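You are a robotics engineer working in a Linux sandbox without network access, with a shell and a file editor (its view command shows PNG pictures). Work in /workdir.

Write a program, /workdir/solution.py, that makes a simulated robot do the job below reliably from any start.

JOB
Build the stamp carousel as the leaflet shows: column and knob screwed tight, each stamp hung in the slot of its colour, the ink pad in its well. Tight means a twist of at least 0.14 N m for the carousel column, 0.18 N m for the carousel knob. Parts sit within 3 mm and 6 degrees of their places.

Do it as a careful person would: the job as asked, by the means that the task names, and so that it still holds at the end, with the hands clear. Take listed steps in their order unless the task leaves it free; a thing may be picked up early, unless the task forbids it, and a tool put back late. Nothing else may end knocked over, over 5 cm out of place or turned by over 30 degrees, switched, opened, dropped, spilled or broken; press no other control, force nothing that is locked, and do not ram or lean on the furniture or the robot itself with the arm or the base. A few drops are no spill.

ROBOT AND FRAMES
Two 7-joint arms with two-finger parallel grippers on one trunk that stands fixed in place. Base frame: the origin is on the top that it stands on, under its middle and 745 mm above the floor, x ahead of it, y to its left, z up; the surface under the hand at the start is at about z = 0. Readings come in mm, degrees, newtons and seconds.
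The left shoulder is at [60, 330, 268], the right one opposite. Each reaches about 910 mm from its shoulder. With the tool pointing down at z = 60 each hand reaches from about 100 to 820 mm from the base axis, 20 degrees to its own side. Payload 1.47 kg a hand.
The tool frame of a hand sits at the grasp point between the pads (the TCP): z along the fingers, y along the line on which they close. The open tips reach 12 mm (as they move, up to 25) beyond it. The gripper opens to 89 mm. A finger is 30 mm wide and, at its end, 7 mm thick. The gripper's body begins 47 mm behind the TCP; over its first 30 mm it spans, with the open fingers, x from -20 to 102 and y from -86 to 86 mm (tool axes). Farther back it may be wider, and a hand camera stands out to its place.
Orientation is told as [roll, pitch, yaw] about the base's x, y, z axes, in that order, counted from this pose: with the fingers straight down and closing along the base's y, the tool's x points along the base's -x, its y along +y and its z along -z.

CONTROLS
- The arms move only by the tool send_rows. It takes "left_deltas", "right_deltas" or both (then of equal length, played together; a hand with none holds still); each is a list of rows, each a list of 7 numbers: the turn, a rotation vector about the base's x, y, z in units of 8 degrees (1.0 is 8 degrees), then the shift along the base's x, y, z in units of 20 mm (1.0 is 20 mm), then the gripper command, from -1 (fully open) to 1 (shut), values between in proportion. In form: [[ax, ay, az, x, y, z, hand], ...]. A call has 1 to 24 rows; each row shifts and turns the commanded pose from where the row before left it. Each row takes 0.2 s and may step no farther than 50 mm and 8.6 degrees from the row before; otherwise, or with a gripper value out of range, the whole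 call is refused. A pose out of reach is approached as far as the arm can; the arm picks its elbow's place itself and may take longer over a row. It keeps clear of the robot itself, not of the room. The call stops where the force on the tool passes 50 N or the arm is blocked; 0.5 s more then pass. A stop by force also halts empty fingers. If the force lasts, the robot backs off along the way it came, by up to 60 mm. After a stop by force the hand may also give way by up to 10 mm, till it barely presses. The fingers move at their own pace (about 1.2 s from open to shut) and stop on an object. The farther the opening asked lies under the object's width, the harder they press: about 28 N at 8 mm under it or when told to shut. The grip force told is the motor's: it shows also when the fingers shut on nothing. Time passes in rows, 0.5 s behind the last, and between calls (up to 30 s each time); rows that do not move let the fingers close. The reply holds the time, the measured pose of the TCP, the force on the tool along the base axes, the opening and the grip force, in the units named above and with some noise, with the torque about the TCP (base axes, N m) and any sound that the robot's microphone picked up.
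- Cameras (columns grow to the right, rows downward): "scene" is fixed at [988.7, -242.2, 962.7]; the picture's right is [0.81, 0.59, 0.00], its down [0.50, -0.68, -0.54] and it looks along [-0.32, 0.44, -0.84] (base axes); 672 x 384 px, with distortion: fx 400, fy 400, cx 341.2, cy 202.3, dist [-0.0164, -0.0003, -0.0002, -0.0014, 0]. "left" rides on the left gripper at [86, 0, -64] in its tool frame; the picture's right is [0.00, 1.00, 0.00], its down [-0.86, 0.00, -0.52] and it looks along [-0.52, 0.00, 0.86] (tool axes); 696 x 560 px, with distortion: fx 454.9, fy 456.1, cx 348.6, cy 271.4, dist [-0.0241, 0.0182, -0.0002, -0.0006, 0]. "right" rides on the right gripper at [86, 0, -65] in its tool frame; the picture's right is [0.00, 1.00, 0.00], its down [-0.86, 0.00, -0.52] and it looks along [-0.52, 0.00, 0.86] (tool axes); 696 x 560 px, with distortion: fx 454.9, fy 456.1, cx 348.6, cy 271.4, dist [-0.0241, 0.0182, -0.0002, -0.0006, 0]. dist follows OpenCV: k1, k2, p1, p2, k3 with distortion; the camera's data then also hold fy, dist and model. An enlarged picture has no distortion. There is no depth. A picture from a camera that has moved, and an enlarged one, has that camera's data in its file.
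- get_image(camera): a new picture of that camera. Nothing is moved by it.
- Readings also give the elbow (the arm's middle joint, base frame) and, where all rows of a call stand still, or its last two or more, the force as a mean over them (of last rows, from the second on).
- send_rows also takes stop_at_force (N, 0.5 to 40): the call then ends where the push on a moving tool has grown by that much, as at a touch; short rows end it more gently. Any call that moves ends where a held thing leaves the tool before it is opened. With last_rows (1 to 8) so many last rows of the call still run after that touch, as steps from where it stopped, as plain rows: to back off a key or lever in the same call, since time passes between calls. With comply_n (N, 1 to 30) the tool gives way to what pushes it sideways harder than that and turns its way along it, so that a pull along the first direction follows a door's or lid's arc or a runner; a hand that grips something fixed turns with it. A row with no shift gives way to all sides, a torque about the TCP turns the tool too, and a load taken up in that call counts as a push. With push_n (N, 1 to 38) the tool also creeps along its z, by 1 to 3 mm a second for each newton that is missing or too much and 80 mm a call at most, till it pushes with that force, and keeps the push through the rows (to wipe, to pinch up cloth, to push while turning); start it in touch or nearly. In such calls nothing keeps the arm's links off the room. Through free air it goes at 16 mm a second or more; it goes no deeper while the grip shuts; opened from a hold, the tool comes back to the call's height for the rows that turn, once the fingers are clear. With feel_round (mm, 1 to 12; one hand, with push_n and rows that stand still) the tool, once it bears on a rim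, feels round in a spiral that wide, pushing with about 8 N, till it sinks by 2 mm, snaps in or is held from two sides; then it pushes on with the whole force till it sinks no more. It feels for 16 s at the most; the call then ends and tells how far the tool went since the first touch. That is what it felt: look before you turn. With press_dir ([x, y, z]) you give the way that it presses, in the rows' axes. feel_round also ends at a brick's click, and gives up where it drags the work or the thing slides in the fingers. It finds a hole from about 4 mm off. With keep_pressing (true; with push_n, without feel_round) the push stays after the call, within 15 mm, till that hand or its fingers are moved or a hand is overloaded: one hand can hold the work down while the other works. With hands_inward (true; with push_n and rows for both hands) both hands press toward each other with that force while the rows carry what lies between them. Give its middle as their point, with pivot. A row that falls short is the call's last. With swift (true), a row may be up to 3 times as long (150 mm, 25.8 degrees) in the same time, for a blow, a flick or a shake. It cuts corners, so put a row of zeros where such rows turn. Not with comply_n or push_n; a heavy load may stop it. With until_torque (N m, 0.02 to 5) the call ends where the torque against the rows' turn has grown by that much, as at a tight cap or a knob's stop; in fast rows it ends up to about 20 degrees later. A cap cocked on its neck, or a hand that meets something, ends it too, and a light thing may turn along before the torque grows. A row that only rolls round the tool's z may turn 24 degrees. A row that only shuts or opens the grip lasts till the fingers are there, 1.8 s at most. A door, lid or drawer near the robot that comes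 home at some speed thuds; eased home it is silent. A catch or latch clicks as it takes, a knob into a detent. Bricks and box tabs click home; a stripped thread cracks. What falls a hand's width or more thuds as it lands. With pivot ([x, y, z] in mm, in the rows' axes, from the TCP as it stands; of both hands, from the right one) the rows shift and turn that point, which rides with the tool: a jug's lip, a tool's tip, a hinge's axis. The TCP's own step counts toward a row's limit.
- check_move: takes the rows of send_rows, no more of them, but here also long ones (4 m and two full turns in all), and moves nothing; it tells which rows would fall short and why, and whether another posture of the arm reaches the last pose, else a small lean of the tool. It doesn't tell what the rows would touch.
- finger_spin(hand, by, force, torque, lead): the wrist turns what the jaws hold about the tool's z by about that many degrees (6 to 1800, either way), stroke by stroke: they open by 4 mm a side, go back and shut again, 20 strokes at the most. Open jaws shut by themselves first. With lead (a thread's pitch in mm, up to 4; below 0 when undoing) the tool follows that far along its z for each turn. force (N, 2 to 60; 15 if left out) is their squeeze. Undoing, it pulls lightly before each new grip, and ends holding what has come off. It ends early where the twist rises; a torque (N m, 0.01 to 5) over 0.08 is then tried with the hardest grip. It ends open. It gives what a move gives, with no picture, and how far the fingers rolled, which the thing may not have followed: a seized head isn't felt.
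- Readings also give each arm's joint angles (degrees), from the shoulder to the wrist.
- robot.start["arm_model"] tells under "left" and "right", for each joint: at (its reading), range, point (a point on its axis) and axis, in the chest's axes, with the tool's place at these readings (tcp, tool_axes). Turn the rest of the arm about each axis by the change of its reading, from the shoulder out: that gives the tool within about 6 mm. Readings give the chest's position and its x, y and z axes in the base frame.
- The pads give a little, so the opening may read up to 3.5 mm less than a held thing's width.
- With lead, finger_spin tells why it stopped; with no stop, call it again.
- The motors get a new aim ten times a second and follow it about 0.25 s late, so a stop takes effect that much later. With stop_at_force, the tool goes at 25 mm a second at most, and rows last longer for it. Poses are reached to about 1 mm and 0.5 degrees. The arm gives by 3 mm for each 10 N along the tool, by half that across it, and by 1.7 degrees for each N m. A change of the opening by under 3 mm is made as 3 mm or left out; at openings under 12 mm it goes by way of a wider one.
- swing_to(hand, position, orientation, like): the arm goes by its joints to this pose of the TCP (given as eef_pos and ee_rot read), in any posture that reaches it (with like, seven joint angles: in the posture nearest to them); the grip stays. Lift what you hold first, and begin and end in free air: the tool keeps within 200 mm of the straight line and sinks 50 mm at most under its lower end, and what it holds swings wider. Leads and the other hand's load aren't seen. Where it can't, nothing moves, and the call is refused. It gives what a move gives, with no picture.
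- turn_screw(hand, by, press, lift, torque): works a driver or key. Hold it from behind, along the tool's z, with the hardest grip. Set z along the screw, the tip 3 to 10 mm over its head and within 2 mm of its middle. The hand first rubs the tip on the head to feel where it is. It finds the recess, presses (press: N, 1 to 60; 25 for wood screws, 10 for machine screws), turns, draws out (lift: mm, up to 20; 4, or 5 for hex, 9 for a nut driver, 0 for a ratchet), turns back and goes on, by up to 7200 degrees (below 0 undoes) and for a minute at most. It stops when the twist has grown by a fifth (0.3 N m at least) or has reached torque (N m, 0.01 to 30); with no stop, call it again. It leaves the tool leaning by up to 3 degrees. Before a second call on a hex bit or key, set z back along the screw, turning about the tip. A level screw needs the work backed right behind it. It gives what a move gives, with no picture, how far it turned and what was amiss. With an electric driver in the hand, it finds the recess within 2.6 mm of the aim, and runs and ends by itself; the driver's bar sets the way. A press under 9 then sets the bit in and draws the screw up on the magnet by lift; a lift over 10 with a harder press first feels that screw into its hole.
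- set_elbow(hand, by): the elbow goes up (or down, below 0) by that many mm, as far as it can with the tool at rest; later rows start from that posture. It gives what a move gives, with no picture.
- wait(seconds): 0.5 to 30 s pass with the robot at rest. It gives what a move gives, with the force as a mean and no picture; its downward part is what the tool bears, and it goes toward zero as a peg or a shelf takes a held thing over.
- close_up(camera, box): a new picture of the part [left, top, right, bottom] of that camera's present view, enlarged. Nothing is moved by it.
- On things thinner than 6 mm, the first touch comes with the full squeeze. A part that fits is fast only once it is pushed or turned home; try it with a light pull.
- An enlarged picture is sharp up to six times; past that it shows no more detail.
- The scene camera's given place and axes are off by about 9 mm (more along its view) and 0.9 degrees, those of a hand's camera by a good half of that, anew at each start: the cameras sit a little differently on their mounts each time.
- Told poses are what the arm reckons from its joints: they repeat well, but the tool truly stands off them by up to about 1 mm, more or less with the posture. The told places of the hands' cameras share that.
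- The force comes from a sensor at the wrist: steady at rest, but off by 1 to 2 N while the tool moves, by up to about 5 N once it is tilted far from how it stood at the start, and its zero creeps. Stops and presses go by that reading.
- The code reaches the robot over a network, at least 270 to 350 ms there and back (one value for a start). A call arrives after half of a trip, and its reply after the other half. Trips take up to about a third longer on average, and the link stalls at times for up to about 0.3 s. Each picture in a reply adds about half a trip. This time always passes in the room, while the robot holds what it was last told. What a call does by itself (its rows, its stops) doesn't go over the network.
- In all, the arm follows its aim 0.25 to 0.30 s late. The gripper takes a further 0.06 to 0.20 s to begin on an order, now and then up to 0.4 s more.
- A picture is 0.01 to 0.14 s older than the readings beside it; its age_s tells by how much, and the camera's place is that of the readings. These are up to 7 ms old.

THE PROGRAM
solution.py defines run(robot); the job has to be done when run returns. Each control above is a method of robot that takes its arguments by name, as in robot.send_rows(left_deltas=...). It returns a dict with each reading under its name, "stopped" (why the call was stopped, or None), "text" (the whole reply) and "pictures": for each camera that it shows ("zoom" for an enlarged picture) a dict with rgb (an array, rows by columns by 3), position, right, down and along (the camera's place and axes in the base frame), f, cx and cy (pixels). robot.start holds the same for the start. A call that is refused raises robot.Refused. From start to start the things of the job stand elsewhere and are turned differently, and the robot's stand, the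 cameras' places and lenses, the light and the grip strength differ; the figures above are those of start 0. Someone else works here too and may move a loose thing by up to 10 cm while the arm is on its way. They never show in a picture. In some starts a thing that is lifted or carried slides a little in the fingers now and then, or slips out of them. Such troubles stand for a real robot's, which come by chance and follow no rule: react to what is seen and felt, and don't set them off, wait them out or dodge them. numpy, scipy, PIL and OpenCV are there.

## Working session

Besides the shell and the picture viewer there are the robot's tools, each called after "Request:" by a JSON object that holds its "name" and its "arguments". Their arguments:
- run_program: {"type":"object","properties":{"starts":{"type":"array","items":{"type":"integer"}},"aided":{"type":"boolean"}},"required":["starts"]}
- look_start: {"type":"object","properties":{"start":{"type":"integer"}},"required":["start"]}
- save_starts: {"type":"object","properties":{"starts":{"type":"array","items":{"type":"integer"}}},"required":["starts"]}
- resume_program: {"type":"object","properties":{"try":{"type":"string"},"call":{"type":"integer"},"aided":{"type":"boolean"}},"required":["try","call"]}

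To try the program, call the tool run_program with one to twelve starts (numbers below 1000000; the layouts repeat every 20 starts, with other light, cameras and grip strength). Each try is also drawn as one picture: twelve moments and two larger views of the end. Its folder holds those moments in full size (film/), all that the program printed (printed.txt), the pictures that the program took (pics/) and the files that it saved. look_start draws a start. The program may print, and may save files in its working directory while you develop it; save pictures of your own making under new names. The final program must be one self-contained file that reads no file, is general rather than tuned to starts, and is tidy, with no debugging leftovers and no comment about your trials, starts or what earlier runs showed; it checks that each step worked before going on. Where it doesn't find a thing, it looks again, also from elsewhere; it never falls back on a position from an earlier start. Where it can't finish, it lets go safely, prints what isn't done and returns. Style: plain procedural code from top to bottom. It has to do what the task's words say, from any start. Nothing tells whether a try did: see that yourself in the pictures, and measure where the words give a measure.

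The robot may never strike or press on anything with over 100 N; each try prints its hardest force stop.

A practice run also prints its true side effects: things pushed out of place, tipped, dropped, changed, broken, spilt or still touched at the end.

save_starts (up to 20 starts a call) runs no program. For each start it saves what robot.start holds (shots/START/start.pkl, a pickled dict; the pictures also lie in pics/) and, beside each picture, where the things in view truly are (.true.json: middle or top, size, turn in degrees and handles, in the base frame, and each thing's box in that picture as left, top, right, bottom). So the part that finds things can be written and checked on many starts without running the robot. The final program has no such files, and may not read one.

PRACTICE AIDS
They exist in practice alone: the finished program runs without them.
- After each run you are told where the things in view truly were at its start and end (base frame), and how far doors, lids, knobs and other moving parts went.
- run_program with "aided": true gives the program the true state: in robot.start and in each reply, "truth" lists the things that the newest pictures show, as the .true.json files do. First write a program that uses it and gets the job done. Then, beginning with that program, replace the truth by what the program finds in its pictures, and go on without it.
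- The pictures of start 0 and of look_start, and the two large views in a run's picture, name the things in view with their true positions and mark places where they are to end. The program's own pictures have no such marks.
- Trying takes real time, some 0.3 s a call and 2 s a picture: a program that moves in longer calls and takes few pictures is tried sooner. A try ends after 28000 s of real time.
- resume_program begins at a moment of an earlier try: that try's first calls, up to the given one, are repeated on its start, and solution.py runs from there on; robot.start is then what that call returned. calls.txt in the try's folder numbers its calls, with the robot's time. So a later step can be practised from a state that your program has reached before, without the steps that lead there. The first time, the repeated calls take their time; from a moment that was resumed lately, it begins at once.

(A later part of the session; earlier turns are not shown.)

```bash
cd /workdir && cat dev/p6.py dev/p9.py
```

```text
# ---------------------------------------------------------------- the parts' places

# The stack in the leaflet's order: height of each part's seat, and where it first comes to bear.
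STACK = {"column": (18.0, 23.0), "ring": (68.0, 68.0), "wheel": (76.0, 76.0),
         "sleeve": (104.0, 104.0), "dish": (121.0, 121.0), "knob": (125.0, 131.0)}
STAMPS = [f"{colour} stamp" for colour in COLOURS]
COLUMN_TOP, WELL_FLOOR = 137.0, 12.0
LEEWAYS = {"column": 6.0, "knob": 3.0, "pad": 3.5}  # less than it stands high when it bears on a rim
HANG_DEPTH, ENTRY_RADIUS, ENTRY_RISE = 33.0, 97.0, 11.0  # a stamp's foot is this far below the wheel
SLOT_SPARE = 7.0  # between hanging stamps the fingers open only this much wider than a head
THREADS = {"column": (1.25, 0.14), "knob": (1.0, 0.18)}  # pitch, and the twist that counts as tight
STROKE, LAST_TURN = 280.0, {"column": 48.0, "knob": 100.0}  # how far the wrist turns in one grip


def place_of(name):
    """The part as it is to end."""
    base = things["base"]
    if name in STAMPS:
        wheel, rot = things["wheel"], turn(UP * 45.0 * STAMPS.index(name))
        pos = wheel["pos"] + wheel["rot"] @ rot[:, 0] * HANG_RADIUS - UP * HANG_DEPTH
        return new_thing(name, pos, turn(UP * bearing(wheel["rot"] @ rot[:, 0])))
    spot = [*WELL, WELL_FLOOR] if name == "pad" else [*STUD, STACK[name][0]]
    return new_thing(name, base["pos"] + base["rot"] @ spot, base["rot"])


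def on_lips(place):
    """A stamp as it hangs askew when its head has stopped short, on the lips of its slot."""
    outward, across, _ = place["rot"].T
    return moved(place, outward * 3.0, across * -7.0, about=on_axis(place, HANG_DEPTH + PLATE_TOP))


def way_in(place):
    """Where a part hovers, and any other points that it passes, on the way to its place."""
    if place["kind"] == "stamp":
        entry = place["pos"] + place["rot"][:, 0] * (ENTRY_RADIUS - HANG_RADIUS) + UP * ENTRY_RISE
        return [entry + UP * 55.0, entry, place["pos"], place["pos"] + UP * LIFT]
    top = {"column": STUD_TOP, "pad": BASE_TOP}.get(place["name"], COLUMN_TOP)
    return [flat(place["pos"]) + UP * (top + 22.0), place["pos"]]


def placing_rots(held, place):
    """The tool's orientations in which the held part stands as its place needs."""
    up, yaw = held["rot"][:, 2], bearing(place["rot"][:, 0])
    if held["kind"] in ("wheel", "pad"):
        yaw -= bearing(levelled(up, 0.0) @ held["rot"][:, 0])
    step = {"wheel": 360, "pad": 180, "stamp": 180}.get(held["kind"], 20)
    return [levelled(up, yaw + more) for more in range(0, 360, step)]


def plan_placing(held, place, maps):
    """The easiest orientation of the tool for putting the held part in its place, with its cost."""
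    return min(((rot, pose_cost("left", [point - rot @ held["pos"] for point in way_in(place)], rot,
                                min(held["hold"][2] + SPARE, FULL_OPENING), maps))
                for rot in placing_rots(held, place)), key=by_score)


def obstacles_for(name):
    """The obstacles on a part's way in, without those that it is made to pass closely."""
    close = [] if name == "pad" else ["wheel", *STAMPS] if name in STAMPS else STACK
    return obstacles(without=[name, "base", *(other for other in state["placed"] if other in close)])


def plan_fetch(thing, most_cost):
    """A grasp with which the left hand can put the part straight into its place, if there is one."""
    leans = (0, -12, 12, -20, 20, -30, 30)
    if tilt_of(thing) > 25.0:  # a lying sleeve is too short to be stood up on the table
        leans = (-45, 45, -55, 55, -38, 38) if thing["kind"] == "sleeve" else ()
    place, maps, best, placing = place_of(thing["name"]), obstacles_for(thing["name"]), (None, most_cost), {}
    for grasp in grasps(thing, ["left"], HOLDS[thing["kind"]][:1], leans):
        cost, key = grasp["cost"] + 0.08 * abs(abs(grasp["lean"]) - abs(leans[0])), grasp["lean"]
        if cost < best[1]:
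            if key not in placing or thing["kind"] in ("wheel", "pad", "sleeve"):
                placing[key] = plan_placing(grasp["held"], place, maps)[1]
            best = min(best, (grasp, cost + placing[key]), key=by_score)
    return best[0]


def fetch(name):
    """Gets the part into the left hand, first bringing it nearer or standing it up if need be."""
    relays = 0
    for _ in range(10):
        thing = locate(name)
        direct = plan_fetch(thing, IMPOSSIBLE if relays else 8.0)
        grasp = direct or plan_relay(thing)
        if not grasp:
            grasp = direct = plan_fetch(thing, IMPOSSIBLE)
        if not grasp:
            distrust(thing)
            raise Trouble(f"the hands cannot get at the {name}")
        note("plan", name, "direct" if direct else "relay", grasp["hand"], grasp["hold"], grasp["lean"], grasp["cost"], grasp["pos"], yaw_and_lean(grasp["rot"]))  #DBG
        grasp = approach(grasp)
        if grasp:
            grip(grasp)
            shift(grasp["hand"], UP * 30.0, 10.0)
            held_thing()
            shift(grasp["hand"], UP * (LIFT - 30.0))
            held_thing()
            if direct:
                return
            relays += 1
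            if relays > 2:
                state["bad spots"].append(thing["pos"])
            set_down()
    raise Trouble(f"the {name} could not be brought into the left hand")


# ---------------------------------------------------------------- putting parts in place

def built(but=None):
    return [things[name] for name in state["placed"] if name != but]


def check_base(view, blockers):
    base, match = fit_flat(things["base"], [view], (4, 2, 1), 4.0, blockers=blockers)
    note("base", base, match, base["pos"] - things["base"]["pos"])  #DBG
    if match < 0.4:
        state["doubtful"].add("base")
        raise Trouble("the base is not where it was")
    accept(base)


def check_column(view, blockers):
    """Measures where the column stands; where it is hidden, the base tells that."""
    column, match = fit(things["column"], [view], (2, 1, 0.5), (2, 2, 0.1), (0.1, 0.1, 3), blockers=blockers)
    note("column", column, match, column["pos"] - place_of("column")["pos"])  #DBG
    if match > 0.55:
        accept(moved(things["base"], flat(column["pos"] - place_of("column")["pos"])))
    else:
        check_base(look("left"), [things["column"], *blockers])


def refit_wheel(wheel, view, blockers):
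    """Measures how the wheel is turned and tilted, as it is free to do both."""
    return fit(wheel, [view], (4, 2, 0.8), (0.5, 0.5, 0.1), (0.7, 0.7, 4), blockers=blockers)


def find_slots():
    """Looks at the wheel on its column, and tells by the colours how it is turned."""
    seat = place_of("wheel")
    for roll in (0.0, 110.0, -110.0):
        view = look_from("left", *viewpoint("left", seat["pos"], roll, 190.0))
        turned = [moved(seat, turned=UP * yaw, about=seat["pos"]) for yaw in range(0, 360, 5)]
        wheel, match = refit_wheel(max(turned, key=lambda wheel: colour_match(wheel, view)), view, built("wheel"))
        note("slots", wheel, match, colour_match(wheel, view), against_truth(wheel))  #DBG
        if match > 0.55 and colour_match(wheel, view) > 0.2:
            turn_wheel_to(bearing(wheel["rot"][:, 0]))
            accept(wheel)
            return
    state["doubtful"].add("base")
    raise Trouble("the wheel is not where it was")


def sight_place(name):
    """Measures the held part and its place, in one picture if it can show both; returns the place."""
    thing = held_thing()
    if name in STAMPS:
        view = look("left", (middle_of(thing) + on_axis(place_of(name), HANG_DEPTH)) / 2, 68.0)
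    else:
        view = look("left", middle_of(thing) - UP * 12.0 * (name in STACK), size_of(thing) + 20.0)
    measure_held(view, built())
    if name in STAMPS:
        wheel, match = refit_wheel(things["wheel"], view, [held_thing(), *built("wheel")])
        note("wheel", wheel, match, against_truth(wheel))  #DBG
        if match > 0.6:
            accept(wheel)
    elif name in ("column", "pad"):
        check_base(look("left"), [held_thing(), *built()])
    elif name != "wheel":  # the wheel hides all that is under it
        check_column(view, [held_thing(), *built("column")])
    return place_of(name)


def hover_with(name):
    """Brings the held part over the start of its way in, measuring again until it is true to it."""
    place = place_of(name)
    for attempt in range(4):
        if not attempt or tilt_of(held_thing()) > 6.0:
            rot, cost = plan_placing(state["held"], place, obstacles_for(name))
            if cost >= IMPOSSIBLE:
                raise Trouble(f"the way to the {name}'s place is not free")
            travel("left", way_in(place)[0] - rot @ state["held"]["pos"], rot)
        place = sight_place(name)
        if tilt_of(held_thing()) > 6.0:
            continue
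        here, here_rot = tool_pose("left")
        rot = levelled(state["held"]["rot"][:, 2], yaw_and_lean(here_rot)[0])
        if state["held"]["kind"] in ("wheel", "pad", "stamp"):
            rot = min(placing_rots(state["held"], place), key=lambda option: np.linalg.norm(option - here_rot))
        pos = way_in(place)[0] - rot @ state["held"]["pos"]
        move("left", pos, rot, 6.0)
        if np.linalg.norm(flat(pos - here)) < 3.0 and np.linalg.norm(turn_vector(rot @ here_rot.T)) < 3.5:
            state["tried"].add(name)
            return place
    raise Trouble(f"the {name} does not line up with its place")


def lower_into_place(name):
    """Lowers the held part onto its seat, feeling for the hole, and lets go once it bears there."""
    hover_with(name)
    seat, gap, in_hole = WELL_FLOOR if name == "pad" else STACK[name][1], np.inf, False
    for _ in range(4):
        touched = feel_along("left", UP * (seat - 6.0 - held_thing()["pos"][2]), enough=8.5)
        last_gap, gap = gap, held_thing()["pos"][2] - seat
        note("lowered", touched, gap, reading("left", "wrist_force"), against_truth(held_thing()))  #DBG
        if not in_hole and gap > last_gap - 2.5:  # it has only crept in the fingers
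            break
        if gap < LEEWAYS.get(name, 7.0) + 1.5 * in_hole:
            if touched or reading("left", "wrist_force")[2] > 3.0:
                return let_go(12.0)
            break
        in_hole = bool(stand_still("left", 4, push_n=8, feel_round=3, press_dir=[0, 0, -1])["stopped"])
    if name == "wheel" or not touched:
        state["doubtful"].add("base")
    raise Trouble(f"the {name} does not come to bear on its seat")


def turn_wheel_to(yaw):
    """Takes note that the wheel, with the stamps on it, now stands at this yaw."""
    hub, angle = things["wheel"]["pos"], yaw - bearing(things["wheel"]["rot"][:, 0])
    for name in ("wheel", *state["placed"].intersection(STAMPS)):
        things[name] = moved(things[name], turned=UP * angle, about=hub)


def straighten_wheel():
    """Turns the wheel back to the leaflet's position, by the held stamp in its slot."""
    stamp, hub = held_thing(), things["wheel"]["pos"]
    yaw = bearing(on_axis(stamp, 25.0) - hub) - 45.0 * STAMPS.index(stamp["name"])
    astray = wrap(bearing(things["base"]["rot"][:, 0]) - yaw)
    if 1.5 < abs(astray) < 25.0:
        turn_about("left", hub, astray)
    turn_wheel_to(bearing(on_axis(held_thing(), 25.0) - hub) - 45.0 * STAMPS.index(stamp["name"]))


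def slide_home(name):
    """Slides the held stamp along its slot until its neck is felt at the end, and a little way back."""
    place, free = place_of(name), reading("left", "wrist_force")
    outward = place["rot"][:, 0]
    short = feel_along("left", flat(place["pos"] - held_thing()["pos"]), force=5.0, step=3.0, enough=3.0)
    if short > 3.0:
        raise Trouble(f"the {name} does not go into its slot")
    for _ in range(6):
        note("slid", short, (held_thing()["pos"] - place["pos"]) @ outward, (reading("left", "wrist_force") - free) @ outward, against_truth(held_thing()))  #DBG
        if (reading("left", "wrist_force") - free) @ outward > 1.0:
            break
        shift("left", -outward * 1.4)
    shift("left", outward * 3.0)


def lower_stamp(name):
    """Lowers the held stamp in its slot until it hangs by its head, and lets go."""
    straighten_wheel()
    feel_along("left", UP * (place_of(name)["pos"][2] - 1.0 - held_thing()["pos"][2]), force=3.0, enough=4.0)
    note("hung", held_thing(), place_of(name), reading("left", "wrist_force"))  #DBG
    let_go(SLOT_SPARE)


def hang(name):
    """Takes the held stamp down beside the wheel, and hangs it in its slot."""
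    place = hover_with(name)
    if feel_along("left", way_in(place)[1] - held_thing()["pos"], force=5.0, step=5.0) > 2.0:
        raise Trouble(f"something is in the {name}'s way")
    slide_home(name)
    lower_stamp(name)


def rehang(name):
    """Feels for a stamp that may ride on its slot's lips, and hangs it anew; tells whether it was there."""
    place, hold, maps = place_of(name), HOLDS["stamp"][0], obstacles_for(name)
    pos, opening = grasp_pose(place, hold, heading(0.0), 0.0)[0], hold[2] + SLOT_SPARE
    rot = min((tool_rot(bearing(place["rot"][:, 0]) + more) for more in (0, 180)),
              key=lambda rot: pose_cost("left", [pos], rot, opening, maps))
    state["jaws"]["left"] = opening
    travel("left", pos + UP * HOVER, rot)
    if close_in("left", pos, rot) > 3.0 or abs(set_jaws("left", 0.0) - hold[2]) > 4.0:
        set_jaws("left", opening)
        shift("left", UP * HOVER)
        return False
    state["held"] = as_held(place, "left", hold, *tool_pose("left"))
    things.pop(name, None)
    shift("left", UP * 5.0, 2.5)
    slide_home(name)
    lower_stamp(name)
    return True


def leave_slot():
    """Takes a held stamp whose foot is under the wheel back out along its slot."""
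    stamp, hub = held_thing(), things["wheel"]["pos"]
    out = flat(stamp["pos"] - hub)
    if stamp["pos"][2] < hub[2] and np.linalg.norm(out) < ENTRY_RADIUS:
        shift("left", UP * (hub[2] - HANG_DEPTH + ENTRY_RISE - stamp["pos"][2]), 4.0)
        shift("left", unit(out) * ENTRY_RADIUS - out, 5.0)


def seen_in_place(name, view):
    """Whether the view shows the part in its place; a threaded one may still stand high."""
    place = place_of(name)
    heights = sorted(set(STACK[name])) if name in THREADS else [place["pos"][2]]
    starts = [moved(place, UP * (height - place["pos"][2])) for height in heights] + [on_lips(place)] * (name in STAMPS)
    fits = [fit(start, [view], (3.5, 1.5, 0.6), 2, (2, 2, 4), blockers=built(name)) for start in starts]
    if name in STAMPS and fits[1][1] < max(fits[0][1] + 0.15, 0.75):  # a head alone does not tell the two apart
        fits.pop()
    thing, match = max(fits, key=by_score)
    miss = np.hypot(np.linalg.norm(flat(thing["pos"] - place["pos"])),
                    thing["pos"][2] - np.clip(thing["pos"][2], heights[0], heights[-1]))
    note("in place?", thing, match, colour_match(thing, view), miss, thing["pos"] - place["pos"], against_truth(thing))  #DBG
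    if match < 0.45 or colour_match(thing, view) < 0.25 or miss > 2.8 or tilt_of(thing) > 5.0:
        return False
    accept(thing if name in ("wheel", *STAMPS) else dict(place, pos=np.append(place["pos"][:2], thing["pos"][2])))
    return True


def is_in_place(name, hovering):
    """Looks at the part's place, from where the hand hovers and, failing that, from other sides."""
    place = place_of(name)
    point, half = middle_of(place), size_of(place) + 14.0
    if hovering and seen_in_place(name, look("left", point, half)):
        return True
    for roll in (0.0, 100.0, -100.0):
        pos, yaw = viewpoint("left", point, roll, 230.0 - point[2])
        travel("left", pos, tool_rot(yaw))
        if seen_in_place(name, look("left", point, half)):
            return True
    return False


# ---------------------------------------------------------------- screwing

def twist_about(point):
    """The moment on the left tool about the plumb line through a point (N m)."""
    lever = (tool_pose("left")[0] - point) / 1000.0
    return (reading("left", "moment") + np.cross(lever, reading("left", "wrist_force")))[2]


def roll(angle, **options):
    count = 1 + int(abs(angle) / 22.0)
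    step = -tool_pose("left")[1][:, 2] * angle / count
    return send("left", [(step, np.zeros(3))] * count, **options)


def reach_round(name, pos, rot, width):
    state["jaws"]["left"] = width + SPARE
    travel("left", pos - rot[:, 2] * HOVER, rot)
    if close_in("left", pos, rot, 60.0) > 3.0:
        raise Trouble(f"the fingers do not get round the {name}")


def pinch(name, width):
    if abs(set_jaws("left", max(width - 10.0, 0.0)) - width) > 4.0:
        raise Trouble(f"the {name} is not between the fingers")


def run_in(name, angle):
    """Turns a threaded part down, stroke by stroke, by this angle or until it is snug; returns how far."""
    width, turned = HOLDS[name][0][2], 0.0
    pos = grasp_pose(place_of(name), HOLDS[name][0], heading(0.0), 0.0)[0]
    rot = tool_rot(bearing(pos - SHOULDER["left"]) - 180.0 + STROKE / 2)
    if np.linalg.norm(tool_pose("left")[0] - pos) > 5.0:
        reach_round(name, pos, rot, width)
    while turned < angle - 10.0:
        pinch(name, width)
        snug = roll(-min(angle - turned, STROKE), until_torque=0.15)["stopped"]
        set_jaws("left", width + 10.0)
        turned += yaw_sweep("left", pos, rot)
        note("stroke", turned, snug, tool_pose("left")[0] - pos, reading("left", "joint angles"), truth_of(name))  #DBG
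        roll(yaw_sweep("left", pos, rot))
        if snug:
            move("left", pos, rot)
            break
    return turned


def reach_for_foot(width):
    """Brings the fingers round the column's foot, leaning so that the hand passes the shaft."""
    shift("left", UP * LIFT)
    point, maps = on_axis(place_of("column"), 18.0), obstacles(without=["base", "column"])
    rots = [turn(UP * yaw) @ tool_rot(0.0, (0.0, 30.0, 0.0)) for yaw in range(0, 360, 15)]
    rot = min(rots, key=lambda rot: max(
        pose_cost("left", [point - option[:, 2] * back for back in (14.0, 14.0 + HOVER)], option, width + SPARE, maps)
        for option in (rot, turn(-UP * LAST_TURN["column"]) @ rot)))
    reach_round("column", point - rot[:, 2] * 14.0, rot, width)


def tighten(name):
    """Grips a part where it is widest and twists it in small steps; returns the twist reached."""
    axis, width = place_of(name)["pos"], 2 * max(tube[3] for tube in TUBES[name])
    if name == "column":
        reach_for_foot(width)
    stand_still("left", 3)
    rest, twists, reached = twist_about(axis), [0.0], 0.0
    pinch(name, width)
    while reached < THREADS[name][1] + 0.06 and len(twists) <= LAST_TURN[name] / 4.0:
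        turn_about("left", axis, -4.0)
        twists.append(twist_about(axis) - rest)
        reached = max(reached, np.mean(twists[-2:]))
    set_jaws("left", width + SPARE)
    note("twists", np.array(twists) * 100, "rest", rest, twist_about(axis), truth_of(name))  #DBG
    shift("left", -tool_pose("left")[1][:, 2] * HOVER)
    return reached


def stands_high_by(name):
    """How far a threaded part stands over its seat, felt with the shut fingertips on its top."""
    top = on_axis(place_of(name), TUBES[name][-1][1] + tip_length(0.0))
    state["jaws"]["left"] = 0.0
    travel("left", top + UP * 25.0, tool_rot(bearing(top - SHOULDER["left"]) - 180.0))
    set_jaws("left", 0.0)
    touched = feel_along("left", top - UP * 4.0 - tool_pose("left")[0], force=3.0, enough=6.5)
    height = tool_pose("left")[0][2] - top[2]
    note("top", name, touched, height, truth_of(name))  #DBG
    shift("left", UP * LIFT)
    if not touched:
        state["doubtful"].add("base")
        raise Trouble(f"the {name} is not felt in its place")
    return height


def screw_tight(name):
    """Runs a threaded part in, to just short of its thread's end, and tightens it."""
    (seat, start), (pitch, need) = STACK[name], THREADS[name]
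    to_go, twist = 360.0 * (start - seat) / pitch - 25.0, 0.0
    for _ in range(8):
        to_go -= run_in(name, max(to_go, STROKE) if twist < need / 2 else 0.0)
        twist = tighten(name)
        if twist > need + 0.01:
            break
    if twist < need:
        raise Trouble(f"the {name} does not get tight")
    if stands_high_by(name) > 2.5:
        raise Trouble(f"the {name} is not screwed down")
    things[name] = place_of(name)


# ---------------------------------------------------------------- the job

def recover(keep=None):
    """After a trouble: gets the hand clear, and sets down what it holds, unless that is to be kept."""
    held = state["held"]
    if held:
        set_jaws(held["hand"], 0.0)
        if reading(held["hand"], "opening") < held["hold"][2] - 5.0:
            fallen = in_room(held, *tool_pose(held["hand"]))
            things[held["name"]] = new_thing(held["name"], fallen["pos"] - UP * lowest(fallen), fallen["rot"])
            state["doubtful"].add(held["name"])
            state["held"] = held = None
        elif held["kind"] == "stamp":
            leave_slot()
    for hand in state["at work"]:
        if not held and reading(hand, "opening") > 5.0:
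            set_jaws(hand, max(reading(hand, "opening") + 8.0, state["jaws"][hand]))
        pos, rot = tool_pose(hand)
        heights = [height for height in range(0, 160, 10) if posture(hand, pos + UP * height, rot)]
        shift(hand, UP * min(max(heights, default=0.0), max(240.0 - pos[2], 0.0)), 12.0)
    if held and (held["name"] != keep or held["tries"] != 1 or "base" in state["doubtful"]):
        set_down()


def put_in_place(name):
    """Fetches a part, puts it in its place and checks that it is there."""
    if not state["held"]:
        if name in state["tried"] and (
                is_in_place(name, False) or name in STAMPS and rehang(name) and is_in_place(name, True)):
            return
        state["tried"].discard(name)
        state["placed"].discard(name)
        fetch(name)
    state["held"]["tries"] += 1
    (hang if name in STAMPS else lower_into_place)(name)
    if not is_in_place(name, True):
        state["doubtful"].add(name)
        raise Trouble(f"the {name} is not seen in its place")


def do_step(name):
    """Does one step of the leaflet."""
    if state["troubled"]:
        recover(keep=name)
    locate("base")
    if name in STAMPS and (state["troubled"] or "wheel" in state["doubtful"]):
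        find_slots()
    put_in_place(name)
    state["placed"].add(name)
    if name in THREADS:
        screw_tight(name)


def succeeds(attempts, action, *arguments):
    """Tries an action until it goes through without a trouble; tells whether it did."""
    for _ in range(attempts):
        try:
            action(*arguments)
            state["troubled"] = False
            return True
        except Trouble as trouble:
            note("TROUBLE", trouble)  #DBG
            print(*arguments, trouble, sep=": ")
            state["troubled"] = True
    return False


def ease_of(name):
    """Stamps that stand upright and near come first, as that clears room for the others; the pad comes last."""
    thing = things.get(name)
    ease = np.linalg.norm(thing["pos"] - SHOULDER["left"]) + 10.0 * tilt_of(thing) if thing else np.inf
    return name == "pad", ease


def inspect():
    """Looks at the carousel from three sides; a stamp or pad that is not seen in place is not done."""
    if state["troubled"]:
        recover()
    locate("base")
    find_slots()
    unseen = state["placed"] - set(STACK)
    for roll in (0.0, 120.0, -120.0):
        if unseen:
            view = look_from("left", *viewpoint("left", place_of("wheel")["pos"], roll, 190.0))
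            unseen = {name for name in unseen if not seen_in_place(name, view)}
    state["placed"] -= unseen


def build():
    """Goes through the leaflet's steps in their order; what fails after the stack is tried again later."""
    for name in STACK:
        if not succeeds(8, do_step, name):
            state["placed"].discard(name)
            return
    state["doubtful"].add("wheel")  # tightening the knob may have turned it
    for names in (STAMPS, *3 * [[*STAMPS, "pad"]]):
        if any([succeeds(4, do_step, name) for name in sorted(set(names) - state["placed"], key=ease_of)]):
            succeeds(2, inspect)


def withdraw():
    """Sets down whatever is still held, and takes the hands clear."""
    try:
        if state["troubled"]:
            recover()
    except Trouble:
        if state["held"]:
            feel_along(state["held"]["hand"], -UP * lowest(held_thing()))
            let_go()
    for hand in list(state["at work"]):
        park(hand)


def begin(robot):
    things.clear()
    state.update({
        "robot": robot, "readings": robot.start, "gain": {}, "held": None, "troubled": False,
        "jaws": dict.fromkeys(SHOULDER, FULL_OPENING), "mount": {hand: np.zeros(6) for hand in SHOULDER},
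        "ground": np.zeros((*GRID.shape[:2], 4), np.float32), "at work": set(SHOULDER),
        "placed": set(), "tried": set(), "doubtful": set(), "refuted": {}, "failed": {}, "bad spots": []})


def run(robot):
    begin(robot)
    if succeeds(2, survey):
        build()
    succeeds(3, withdraw)
    missing = [name for name in (*STACK, *STAMPS, "pad") if name not in state["placed"]]
    print(f"Not done: {', '.join(missing)}." if missing else "The carousel is built.")
```

```bash
cd /workdir && cat dev/p1.py dev/p4.py
```

```text
"""Builds the stamp carousel as its leaflet shows.

The left hand assembles; the right hand passes it the parts that lie beyond its reach.
Every part is found by matching a model of its shape to the hand cameras' pictures, is
measured again in the fingers, and is checked in its place before the next step begins.
Lengths are in mm, angles in degrees, and poses in the robot's base frame.
"""
import functools

import cv2
import numpy as np
from scipy.spatial.transform import Rotation

# ---------------------------------------------------------------- the parts

# Round parts as stacked tubes (from height, to height, inner radius, outer radius).
TUBES = {
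    "column": [(0, 49.6, 0, 10.8), (49.6, 102.6, 0, 5.8), (102.6, 118.6, 0, 2.8)],
    "ring": [(0, 8, 6.3, 15)],
    "wheel": [(6, 28, 6.3, 12)],
    "sleeve": [(0, 16, 6.3, 10)],
    "dish": [(0, 14, 25.8, 28.9), (0, 4, 3.35, 25.8)],
    "knob": [(0, 20, 3, 6.6), (20, 31.2, 0, 13.7)],
    "stamp": [(0, 3, 0, 13), (3, 13.3, 0, 13.9), (13.3, 38, 0, 4.5), (38, 58.6, 0, 11)],
}
COLOURS = ["yellow", "green", "teal", "blue", "purple", "pink", "red", "orange"]  # round the wheel
BASE_HALF, BASE_TOP = np.array([130.0, 85.0]), 18.0
STUD, STUD_TOP = np.array([-45.0, 0.0]), 32.0
WELL, WELL_HALF = np.array([85.0, -20.0]), np.array([26.1, 39.1])
PAD_HALF, TIN_HALF, LABEL_HALF = np.array([25.5, 38.5]), np.array([25.0, 38.0]), np.array([18.0, 30.0])
LID_RIM, PAD_TOP = 13.5, 20.0
WHEEL_RADIUS, PLATE_TOP, HANG_RADIUS = 75.0, 6.0, 58.0
BOARD_TOP = 8.0
LEAFLET_HALF, LEAFLET_DEPTH, LEAFLET_TOP = 210.0, 193.0, (-150.0, 260.0)  # it stands as a wedge

# ---------------------------------------------------------------- the robot

UP = np.array([0.0, 0.0, 1.0])
TOOL_DOWN = np.diag([-1.0, 1.0, -1.0])
FULL_OPENING = 89.0
SHOULDER = {"left": np.array([60.0, 330.0, 268.0]), "right": np.array([60.0, -330.0, 268.0])}
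ROLL_SIGN = {"left": 1.0, "right": -1.0}
UPPER_ARM, FOREARM, WRIST_OFFSET, WRIST_TO_TCP = 297.7, 351.2, 76.0, 246.5

state = {}  # the robot, its newest readings, the cameras' corrections and the jaws' commands
things = {}  # name -> what is known of that thing: kind, pos, rot


class Trouble(Exception):
    """A step did not go as meant; it is looked at again and repeated."""


# ---------------------------------------------------------------- geometry

def unit(v):
    return v / (np.linalg.norm(v, axis=-1, keepdims=True) + 1e-12)


def flat(v):
    return np.array([v[0], v[1], 0.0])


def turn(vector):
    return cv2.Rodrigues(np.radians(np.array(vector, float)))[0]


def turn_vector(rot):
    return Rotation.from_matrix(rot).as_rotvec(degrees=True)


def heading(angle):
    return np.array([np.cos(np.radians(angle)), np.sin(np.radians(angle)), 0.0])


def bearing(v):
    return np.degrees(np.arctan2(v[1], v[0]))


def wrap(angle):
    return (angle + 180.0) % 360.0 - 180.0


def angle_between(a, b):
    return np.degrees(np.arctan2(np.linalg.norm(np.cross(a, b)), a @ b))


def swing(a, b):
    """The rotation vector of the shortest turn from direction a to direction b."""
    axis = np.cross(a, b)
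    if np.linalg.norm(axis) < 1e-9:
        axis = np.cross(a, [0.6, 0.8, 0.0])
    return unit(axis) * angle_between(a, b)


def tool_rot(yaw, lean=(0.0, 0.0, 0.0)):
    return turn(lean) @ turn(UP * yaw) @ TOOL_DOWN


def yaw_and_lean(rot):
    lean = swing(-UP, rot[:, 2])
    return bearing((turn(lean).T @ rot @ TOOL_DOWN)[:, 0]), lean


def new_thing(name, pos, rot):
    return {"name": name, "kind": name.split()[-1], "pos": np.array(pos, float), "rot": np.array(rot, float)}


def on_axis(thing, height):
    return thing["pos"] + thing["rot"][:, 2] * height


def moved(thing, by=(0.0, 0.0, 0.0), turned=(0.0, 0.0, 0.0), about=0.0):
    return dict(thing, pos=about + turn(turned) @ (thing["pos"] - about) + by, rot=turn(turned) @ thing["rot"])


def relative(thing, pos, rot):
    """The thing as seen from a frame, such as the tool's."""
    return dict(thing, pos=rot.T @ (thing["pos"] - pos), rot=rot.T @ thing["rot"])


def in_room(thing, pos, rot):
    return dict(thing, pos=pos + rot @ thing["pos"], rot=rot @ thing["rot"])


def tilt_of(thing):
    return angle_between(thing["rot"][:, 2], UP)


def tip_length(opening):
    """How far the fingertips stand beyond the TCP at this opening."""
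    return 25.0 - 13.0 * (max(opening - 15.0, 0.0) / 74.0) ** 2.5


def rectangle(middle, half):
    return middle + half * np.array([[-1, -1], [1, -1], [1, 1], [-1, 1]])


def prism(corners, low, high):
    return np.array([[x, y, z] for z in (low, high) for x, y in corners], float)


@functools.cache
def pieces(kind):
    """The corners of the convex pieces that make up a thing, in its own frame."""
    circle = np.array([heading(angle)[:2] for angle in range(0, 360, 15)])
    if kind == "base":
        return [prism(rectangle(0, BASE_HALF), 0, BASE_TOP), prism(STUD + 4 * circle, BASE_TOP, STUD_TOP)]
    if kind == "pad":
        return [prism(rectangle(0, PAD_HALF), 0, PAD_TOP)]
    if kind == "leaflet":
        profile = np.vstack([np.linspace(corner, LEAFLET_TOP, 30) for corner in ((0, 0), (-LEAFLET_DEPTH, 0))])
        return [np.array([[x, y, z] for x, z in profile for y in np.linspace(-LEAFLET_HALF, LEAFLET_HALF, 36)])]
    plate = [prism(WHEEL_RADIUS * circle, 0, PLATE_TOP)] if kind == "wheel" else []
    return plate + [prism(outer * circle, low, high) for low, high, _, outer in TUBES[kind]]


def corners_of(thing):
    return thing["pos"] + np.vstack(pieces(thing["kind"])) @ thing["rot"].T


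def middle_of(thing):
    corners = corners_of(thing)
    return (corners.min(0) + corners.max(0)) / 2


def lowest(thing):
    return corners_of(thing)[:, 2].min()


def hand_boxes(opening):
    """The hand as boxes in the tool frame, fingers first: their middles and half sizes."""
    tip, face = tip_length(opening), opening / 2
    finger = [(-15.5, 15.5, face, face + 7, tip - 9, tip), (-15.5, 15.5, face, face + 14, -49, tip - 9),
              (-13, 13, face, face + 30, -60, tip - 40), (-8, 8, face, face + 51, -85, tip - 55)]
    bounds = finger + [(x0, x1, -y1, -y0, z0, z1) for x0, x1, y0, y1, z0, z1 in finger]
    bounds += [(-22, 28, -52, 52, -80, -47), (-57, 40, -53, 53, -180, -80),
               (20, 109, -15, 15, -130, -66), (-48, 48, -48, 48, -292, -180)]
    bounds = np.array(bounds, float).reshape(-1, 3, 2)
    return bounds.mean(2), np.ptp(bounds, axis=2) / 2


def posture(hand, pos, rot):
    """Estimates the arm's posture at this pose, elbow up; None if it is out of reach."""
    along = rot[:, 2]
    out = unit(flat(pos - SHOULDER[hand]))
    for _ in range(5):
        out = unit(out - (out @ along) * along)
        wrist = pos - WRIST_TO_TCP * along - WRIST_OFFSET * out
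        line = wrist - SHOULDER[hand]
        span = np.clip(np.linalg.norm(line), 150.0, UPPER_ARM + FOREARM - 0.1)
        rise = np.arcsin(unit(line)[2]) + np.arccos(
            (UPPER_ARM ** 2 + span ** 2 - FOREARM ** 2) / (2 * UPPER_ARM * span))
        ahead = unit(flat(line))
        elbow = SHOULDER[hand] + UPPER_ARM * (np.cos(rise) * ahead + np.sin(rise) * UP)
        out = forearm = turn(np.cross(UP, ahead) * 12.75) @ unit(wrist - elbow)
    if span > UPPER_ARM + FOREARM - 14.0:
        return None
    return {"elbow": elbow, "wrist": wrist, "bearing": bearing(ahead),
            "stoop": 79.8 - np.degrees(rise), "bend": angle_between(forearm, along),
            "roll": np.degrees(np.arctan2(forearm @ rot[:, 1], forearm @ rot[:, 0]))}


# ---------------------------------------------------------------- moving

def order(name, **arguments):
    try:
        reply = getattr(state["robot"], name)(**arguments)
    except state["robot"].Refused as refusal:
        raise Trouble(f"the robot refused: {refusal}") from None
    if "left_eef_pos" in reply:
        state["readings"] = reply
    return reply


def reading(hand, name):
    return np.array(state["readings"][f"{hand}_{name}"], float)[()]


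def tool_pose(hand):
    rot = Rotation.from_euler("xyz", reading(hand, "ee_rot"), degrees=True).as_matrix()
    return reading(hand, "eef_pos"), rot @ TOOL_DOWN


def send(hand, steps, **options):
    """Plays (turn, shift) steps, and returns the last reply; a stop ends them."""
    grip = float(np.clip(1.0 - 2.0 * state["jaws"][hand] / FULL_OPENING, -1.0, 1.0))
    rows = [[*(np.array(t) / 8.0).tolist(), *(np.array(s) / 20.0).tolist(), grip] for t, s in steps]
    for first in range(0, len(rows), 24):
        reply = order("send_rows", **{f"{hand}_deltas": rows[first:first + 24]}, **options)
        if reply["stopped"]:
            break
    return reply


def stand_still(hand, rows, **options):
    return send(hand, [(np.zeros(3), np.zeros(3))] * rows, **options)


def shift(hand, vector, step=20.0, **options):
    count = max(1, int(np.ceil(np.linalg.norm(vector) / step)))
    return send(hand, [(np.zeros(3), np.array(vector) / count)] * count, **options)


def follow(hand, poses):
    """Takes the tool through these poses, one a row."""
    track = [tool_pose(hand), *poses]
    reply = send(hand, [(turn_vector(rot @ last_rot.T), pos - last)
                        for (last, last_rot), (pos, rot) in zip(track, track[1:])])
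    (here, here_rot), (pos, rot) = tool_pose(hand), poses[-1]
    if len(poses) > 6: note("  at", hand, pos, yaw_and_lean(rot), "err", here - pos, "j", reading(hand, "joint angles"), "est", [(posture(hand, pos, rot) or {}).get(k) for k in ("stoop", "bend", "roll")])  #DBG
    if reply["stopped"]:
        raise Trouble(reply["stopped"])
    if np.linalg.norm(here - pos) > 6.0 or np.linalg.norm(turn_vector(here_rot @ rot.T)) > 3.0:
        raise Trouble(f"the {hand} arm fell short")


def move(hand, pos, rot, step=20.0):
    """Goes straight to a pose nearby."""
    start, start_rot = tool_pose(hand)
    sweep = turn_vector(rot @ start_rot.T)
    count = 1 + int(max(np.linalg.norm(pos - start) / step, np.linalg.norm(sweep) / 6.0))
    follow(hand, [(start + share * (pos - start), turn(share * sweep) @ start_rot)
                  for share in np.linspace(0, 1, count + 1)[1:]])


def turn_about(hand, point, angle):
    """Turns the tool about the plumb line through a point."""
    pos, rot = tool_pose(hand)
    turns = [turn(UP * part) for part in np.linspace(0, angle, 2 + int(abs(angle) / 4.0))[1:]]
    follow(hand, [(point + part @ (pos - point), part @ rot) for part in turns] + 2 * [
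        (point + turns[-1] @ (pos - point), turns[-1] @ rot)])


def feel_along(hand, vector, force=4.0, step=2.5, enough=0.0):
    """Moves by a vector until the tool touches something; returns how far it stopped short.

    A touch counts if it comes twice at the same place, or no more than enough before the end.
    """
    goal, way, left = tool_pose(hand)[0] + vector, unit(vector), np.linalg.norm(vector)
    for attempt in range(5):
        stopped = shift(hand, way * left, step, stop_at_force=force)["stopped"]
        before, left = left, (goal - tool_pose(hand)[0]) @ way
        if not stopped:
            return 0.0
        if left < max(enough, 0.5) or (attempt and before - left < 1.5):
            break
    return max(left, 0.1)


def set_jaws(hand, opening):
    """Asks for this opening, and returns the one that the fingers came to."""
    state["jaws"][hand] = opening
    stand_still(hand, 1)
    return reading(hand, "opening")


def raise_elbow(hand):
    """A high elbow keeps the upper arm off the leaflet and the wrist within its range."""
    arm = posture(hand, *tool_pose(hand))
    if not arm or reading(hand, "elbow")[2] < arm["elbow"][2] - 7.0:
        order("set_elbow", hand=hand, by=120)


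# ---------------------------------------------------------------- room to move

IMPOSSIBLE = 100.0
MARGINS = (2, 5, 9, 15, 30)
CROWDING = np.array([IMPOSSIBLE, 3.0, 1.5, 0.6, 0.2])  # the cost of coming within each margin
MOST_STOOP = {"left": 57.0, "right": 66.0}  # the left upper arm has to pass over the leaflet
PARKED = {"left": np.array([500.0, 480.0, 300.0]), "right": np.array([380.0, -480.0, 300.0])}


def cells(points):
    index = np.clip(np.round((points[:, :2] - GRID[0, 0]) / 2.0), 0, np.array(GRID.shape[:2]) - 1)
    return tuple(index.astype(int).T)


def disc(radius):
    return cv2.getStructuringElement(cv2.MORPH_ELLIPSE, (2 * int(np.ceil(radius / 2.0)) + 1,) * 2)


def tops_of(some_things):
    """How high these things stand over each cell of the grid."""
    tops = np.full(GRID.shape[:2], -50.0, np.float32)
    for thing in some_things:
        for corners in pieces(thing["kind"]):
            corners = thing["pos"] + corners @ thing["rot"].T
            outline = ((corners[:, :2] - GRID[0, 0])[:, ::-1] * 8).astype(np.int32)
            heights, layer = np.ceil(corners[:, 2]), np.full_like(tops, -50.0)
            for below, level in zip(np.unique(heights), np.unique(heights)[1:]):
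                cv2.fillConvexPoly(layer, cv2.convexHull(outline[heights >= below]), float(level), shift=4)
            tops = np.maximum(tops, layer)
    return tops


def obstacles(without=()):
    """The heights of all that stands on the table, grown by each of the margins."""
    seen, bare = np.moveaxis(state["ground"], -1, 0)[:2]
    clutter = cv2.morphologyEx(((seen > 0.9) & (bare < 0.3)).astype(np.uint8), cv2.MORPH_OPEN, disc(4))
    clutter = cv2.morphologyEx(clutter, cv2.MORPH_CLOSE, disc(8))
    clutter &= tops_of(thing for name, thing in things.items() if name == "base") < 0.0
    tops = np.where(clutter, CLUTTER_TOP + 25.0 * cv2.erode(clutter, disc(40)), -50.0).astype(np.float32)
    tops = np.maximum(tops, tops_of(thing for name, thing in things.items() if name not in without))
    return np.dstack([cv2.dilate(tops, disc(margin)) + margin for margin in MARGINS])


def roughness():
    """How uneven the table looks at each cell: board edges and pegs stand out."""
    wood, slope = np.moveaxis(state["ground"], -1, 0)[2:]
    return cv2.blur(np.where(wood > 0.9, slope / (wood + 1e-6), 0.035).astype(np.float32), (3, 3))


@functools.cache
def hand_points(opening):
    """Points on the fingers, and points just outside the rest of the hand, in the tool frame."""
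    parts = [[], []]
    for index, (middle, half) in enumerate(zip(*hand_boxes(opening))):
        body = index not in (0, 1, 4, 5)
        steps = [np.linspace(-1, 1, 2 + int(2 * size / (11.0 if body else 5.5))) for size in half]
        lattice = np.stack(np.meshgrid(*steps), -1).reshape(-1, 3)
        parts[body].append(middle + lattice[np.abs(lattice).max(1) == 1.0] * (half + 3.0 * body))
    return [np.vstack(part) for part in parts]


def crowding(maps, pos, rot, opening, load=None):
    """How close the hand at this pose, and what it holds, comes to anything."""
    fingers, body = (pos + points @ rot.T for points in hand_points(round(opening)))
    points = np.vstack([fingers, body] + ([corners_of(in_room(load, pos, rot))] if load else []))
    return CROWDING @ (maps[cells(points)] > points[:, 2:]).any(0) + IMPOSSIBLE * (body[:, 2].min() < BOARD_TOP + 4.0)


def strain(hand, pos, rot, maps):
    """How awkward a pose is for the arm."""
    arm = posture(hand, pos, rot)
    if not arm or not 18.0 < arm["bend"] < 135.0 or arm["stoop"] > MOST_STOOP[hand]:
        return IMPOSSIBLE
    forearm = np.linspace(arm["wrist"], arm["elbow"], 8)[:5]
    return (IMPOSSIBLE * (maps[cells(forearm)][:, -1] > forearm[:, 2] - 55.0).any()
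            + (arm["roll"] / 140.0) ** 4 + 0.5 * max(abs(arm["roll"]) - 160.0, 0.0)
            + 0.25 * max(arm["stoop"] - 47.0, 0.0) + 0.1 * max(35.0 - arm["bend"], 0.0))


def pose_cost(hand, positions, rot, opening, maps, load=None):
    """The strain and crowding at the worst of these positions of the tool."""
    cost = max(strain(hand, pos, rot, maps) for pos in positions)
    return cost if cost >= IMPOSSIBLE else cost + max(crowding(maps, pos, rot, opening, load) for pos in positions)


def yaw_sweep(hand, pos, rot):
    """The turn about the plumb line that takes the tool to a pose within the wrist's range."""
    roll = posture(hand, pos, rot)["roll"] - ROLL_SIGN[hand] * reading(hand, "joint angles")[6]
    return roll + wrap(yaw_and_lean(rot)[0] - yaw_and_lean(tool_pose(hand)[1])[0] - roll)


def route(hand, pos, rot, via):
    """The poses on the way to a pose; the tool turns between the two via points."""
    start, start_rot = tool_pose(hand)
    (yaw, lean), end_lean, sweep = yaw_and_lean(start_rot), yaw_and_lean(rot)[1], yaw_sweep(hand, pos, rot)
    turning = abs(sweep) + np.linalg.norm(end_lean - lean)
    corners = np.column_stack([[start, *via, pos], [0.0, 0.0, 1.0, 1.0]])
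    poses = []
    for a, b in zip(corners, corners[1:]):
        count = int(np.ceil(max(np.linalg.norm((b - a)[:3]) / 38.0, (b - a)[3] * turning / 8.0)))
        for *point, share in [*np.linspace(a, b, count + 1)[1:], b][:2 * count]:
            poses.append((np.array(point), tool_rot(yaw + share * sweep, lean + share * (end_lean - lean))))
    return poses or [(pos, rot)]


def drawn_in(hand, point, height, radius):
    """The point, raised to at least this height and brought within this radius of the shoulder."""
    out = flat(point - SHOULDER[hand])
    return flat(point) - unit(out) * max(np.linalg.norm(out) - radius, 0.0) + UP * max(point[2], height)


def travel(hand, pos, rot):
    """Takes the hand to a pose by the clearest way, with the other hand out of the way."""
    other = "right" if hand == "left" else "left"
    if other in state["at work"]:
        state["at work"].discard(other)
        park(other)
    if not posture(hand, pos, rot):
        raise Trouble(f"the {hand} arm cannot reach there")
    raise_elbow(hand)
    maps, load = obstacles(), state["held"] if state["held"] and state["held"]["hand"] == hand else None
    maps[..., -1] = np.maximum(maps[..., -1], 90.0)
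    opening = max(reading(hand, "opening"), state["jaws"][hand])
    ways = {}
    for height in (0.0, 160.0, 210.0, 260.0, 310.0):
        for radius in (900.0, 620.0, 540.0):
            via = [drawn_in(hand, point, height, radius) for point in (tool_pose(hand)[0], pos)]
            key = tuple(np.round(np.concatenate(via)))
            if key not in ways:
                poses = route(hand, pos, rot, via)
                ways[key] = poses, sum(0.02 + crowding(maps, *pose, opening, load)
                                       + 5.0 * (strain(hand, *pose, maps) >= IMPOSSIBLE) for pose in poses)
    poses, cost = min(ways.values(), key=by_score)
    if cost > 4: note("  way", cost, len(poses))  #DBG
    if cost > IMPOSSIBLE + 3.0 * crowding(maps, *tool_pose(hand), opening, load):
        raise Trouble(f"the {hand} arm has no clear way")
    state["at work"].add(hand)
    follow(hand, poses)


def park(hand):
    travel(hand, PARKED[hand], tool_rot(bearing(PARKED[hand] - SHOULDER[hand]) - 180.0))
    state["at work"].discard(hand)
```

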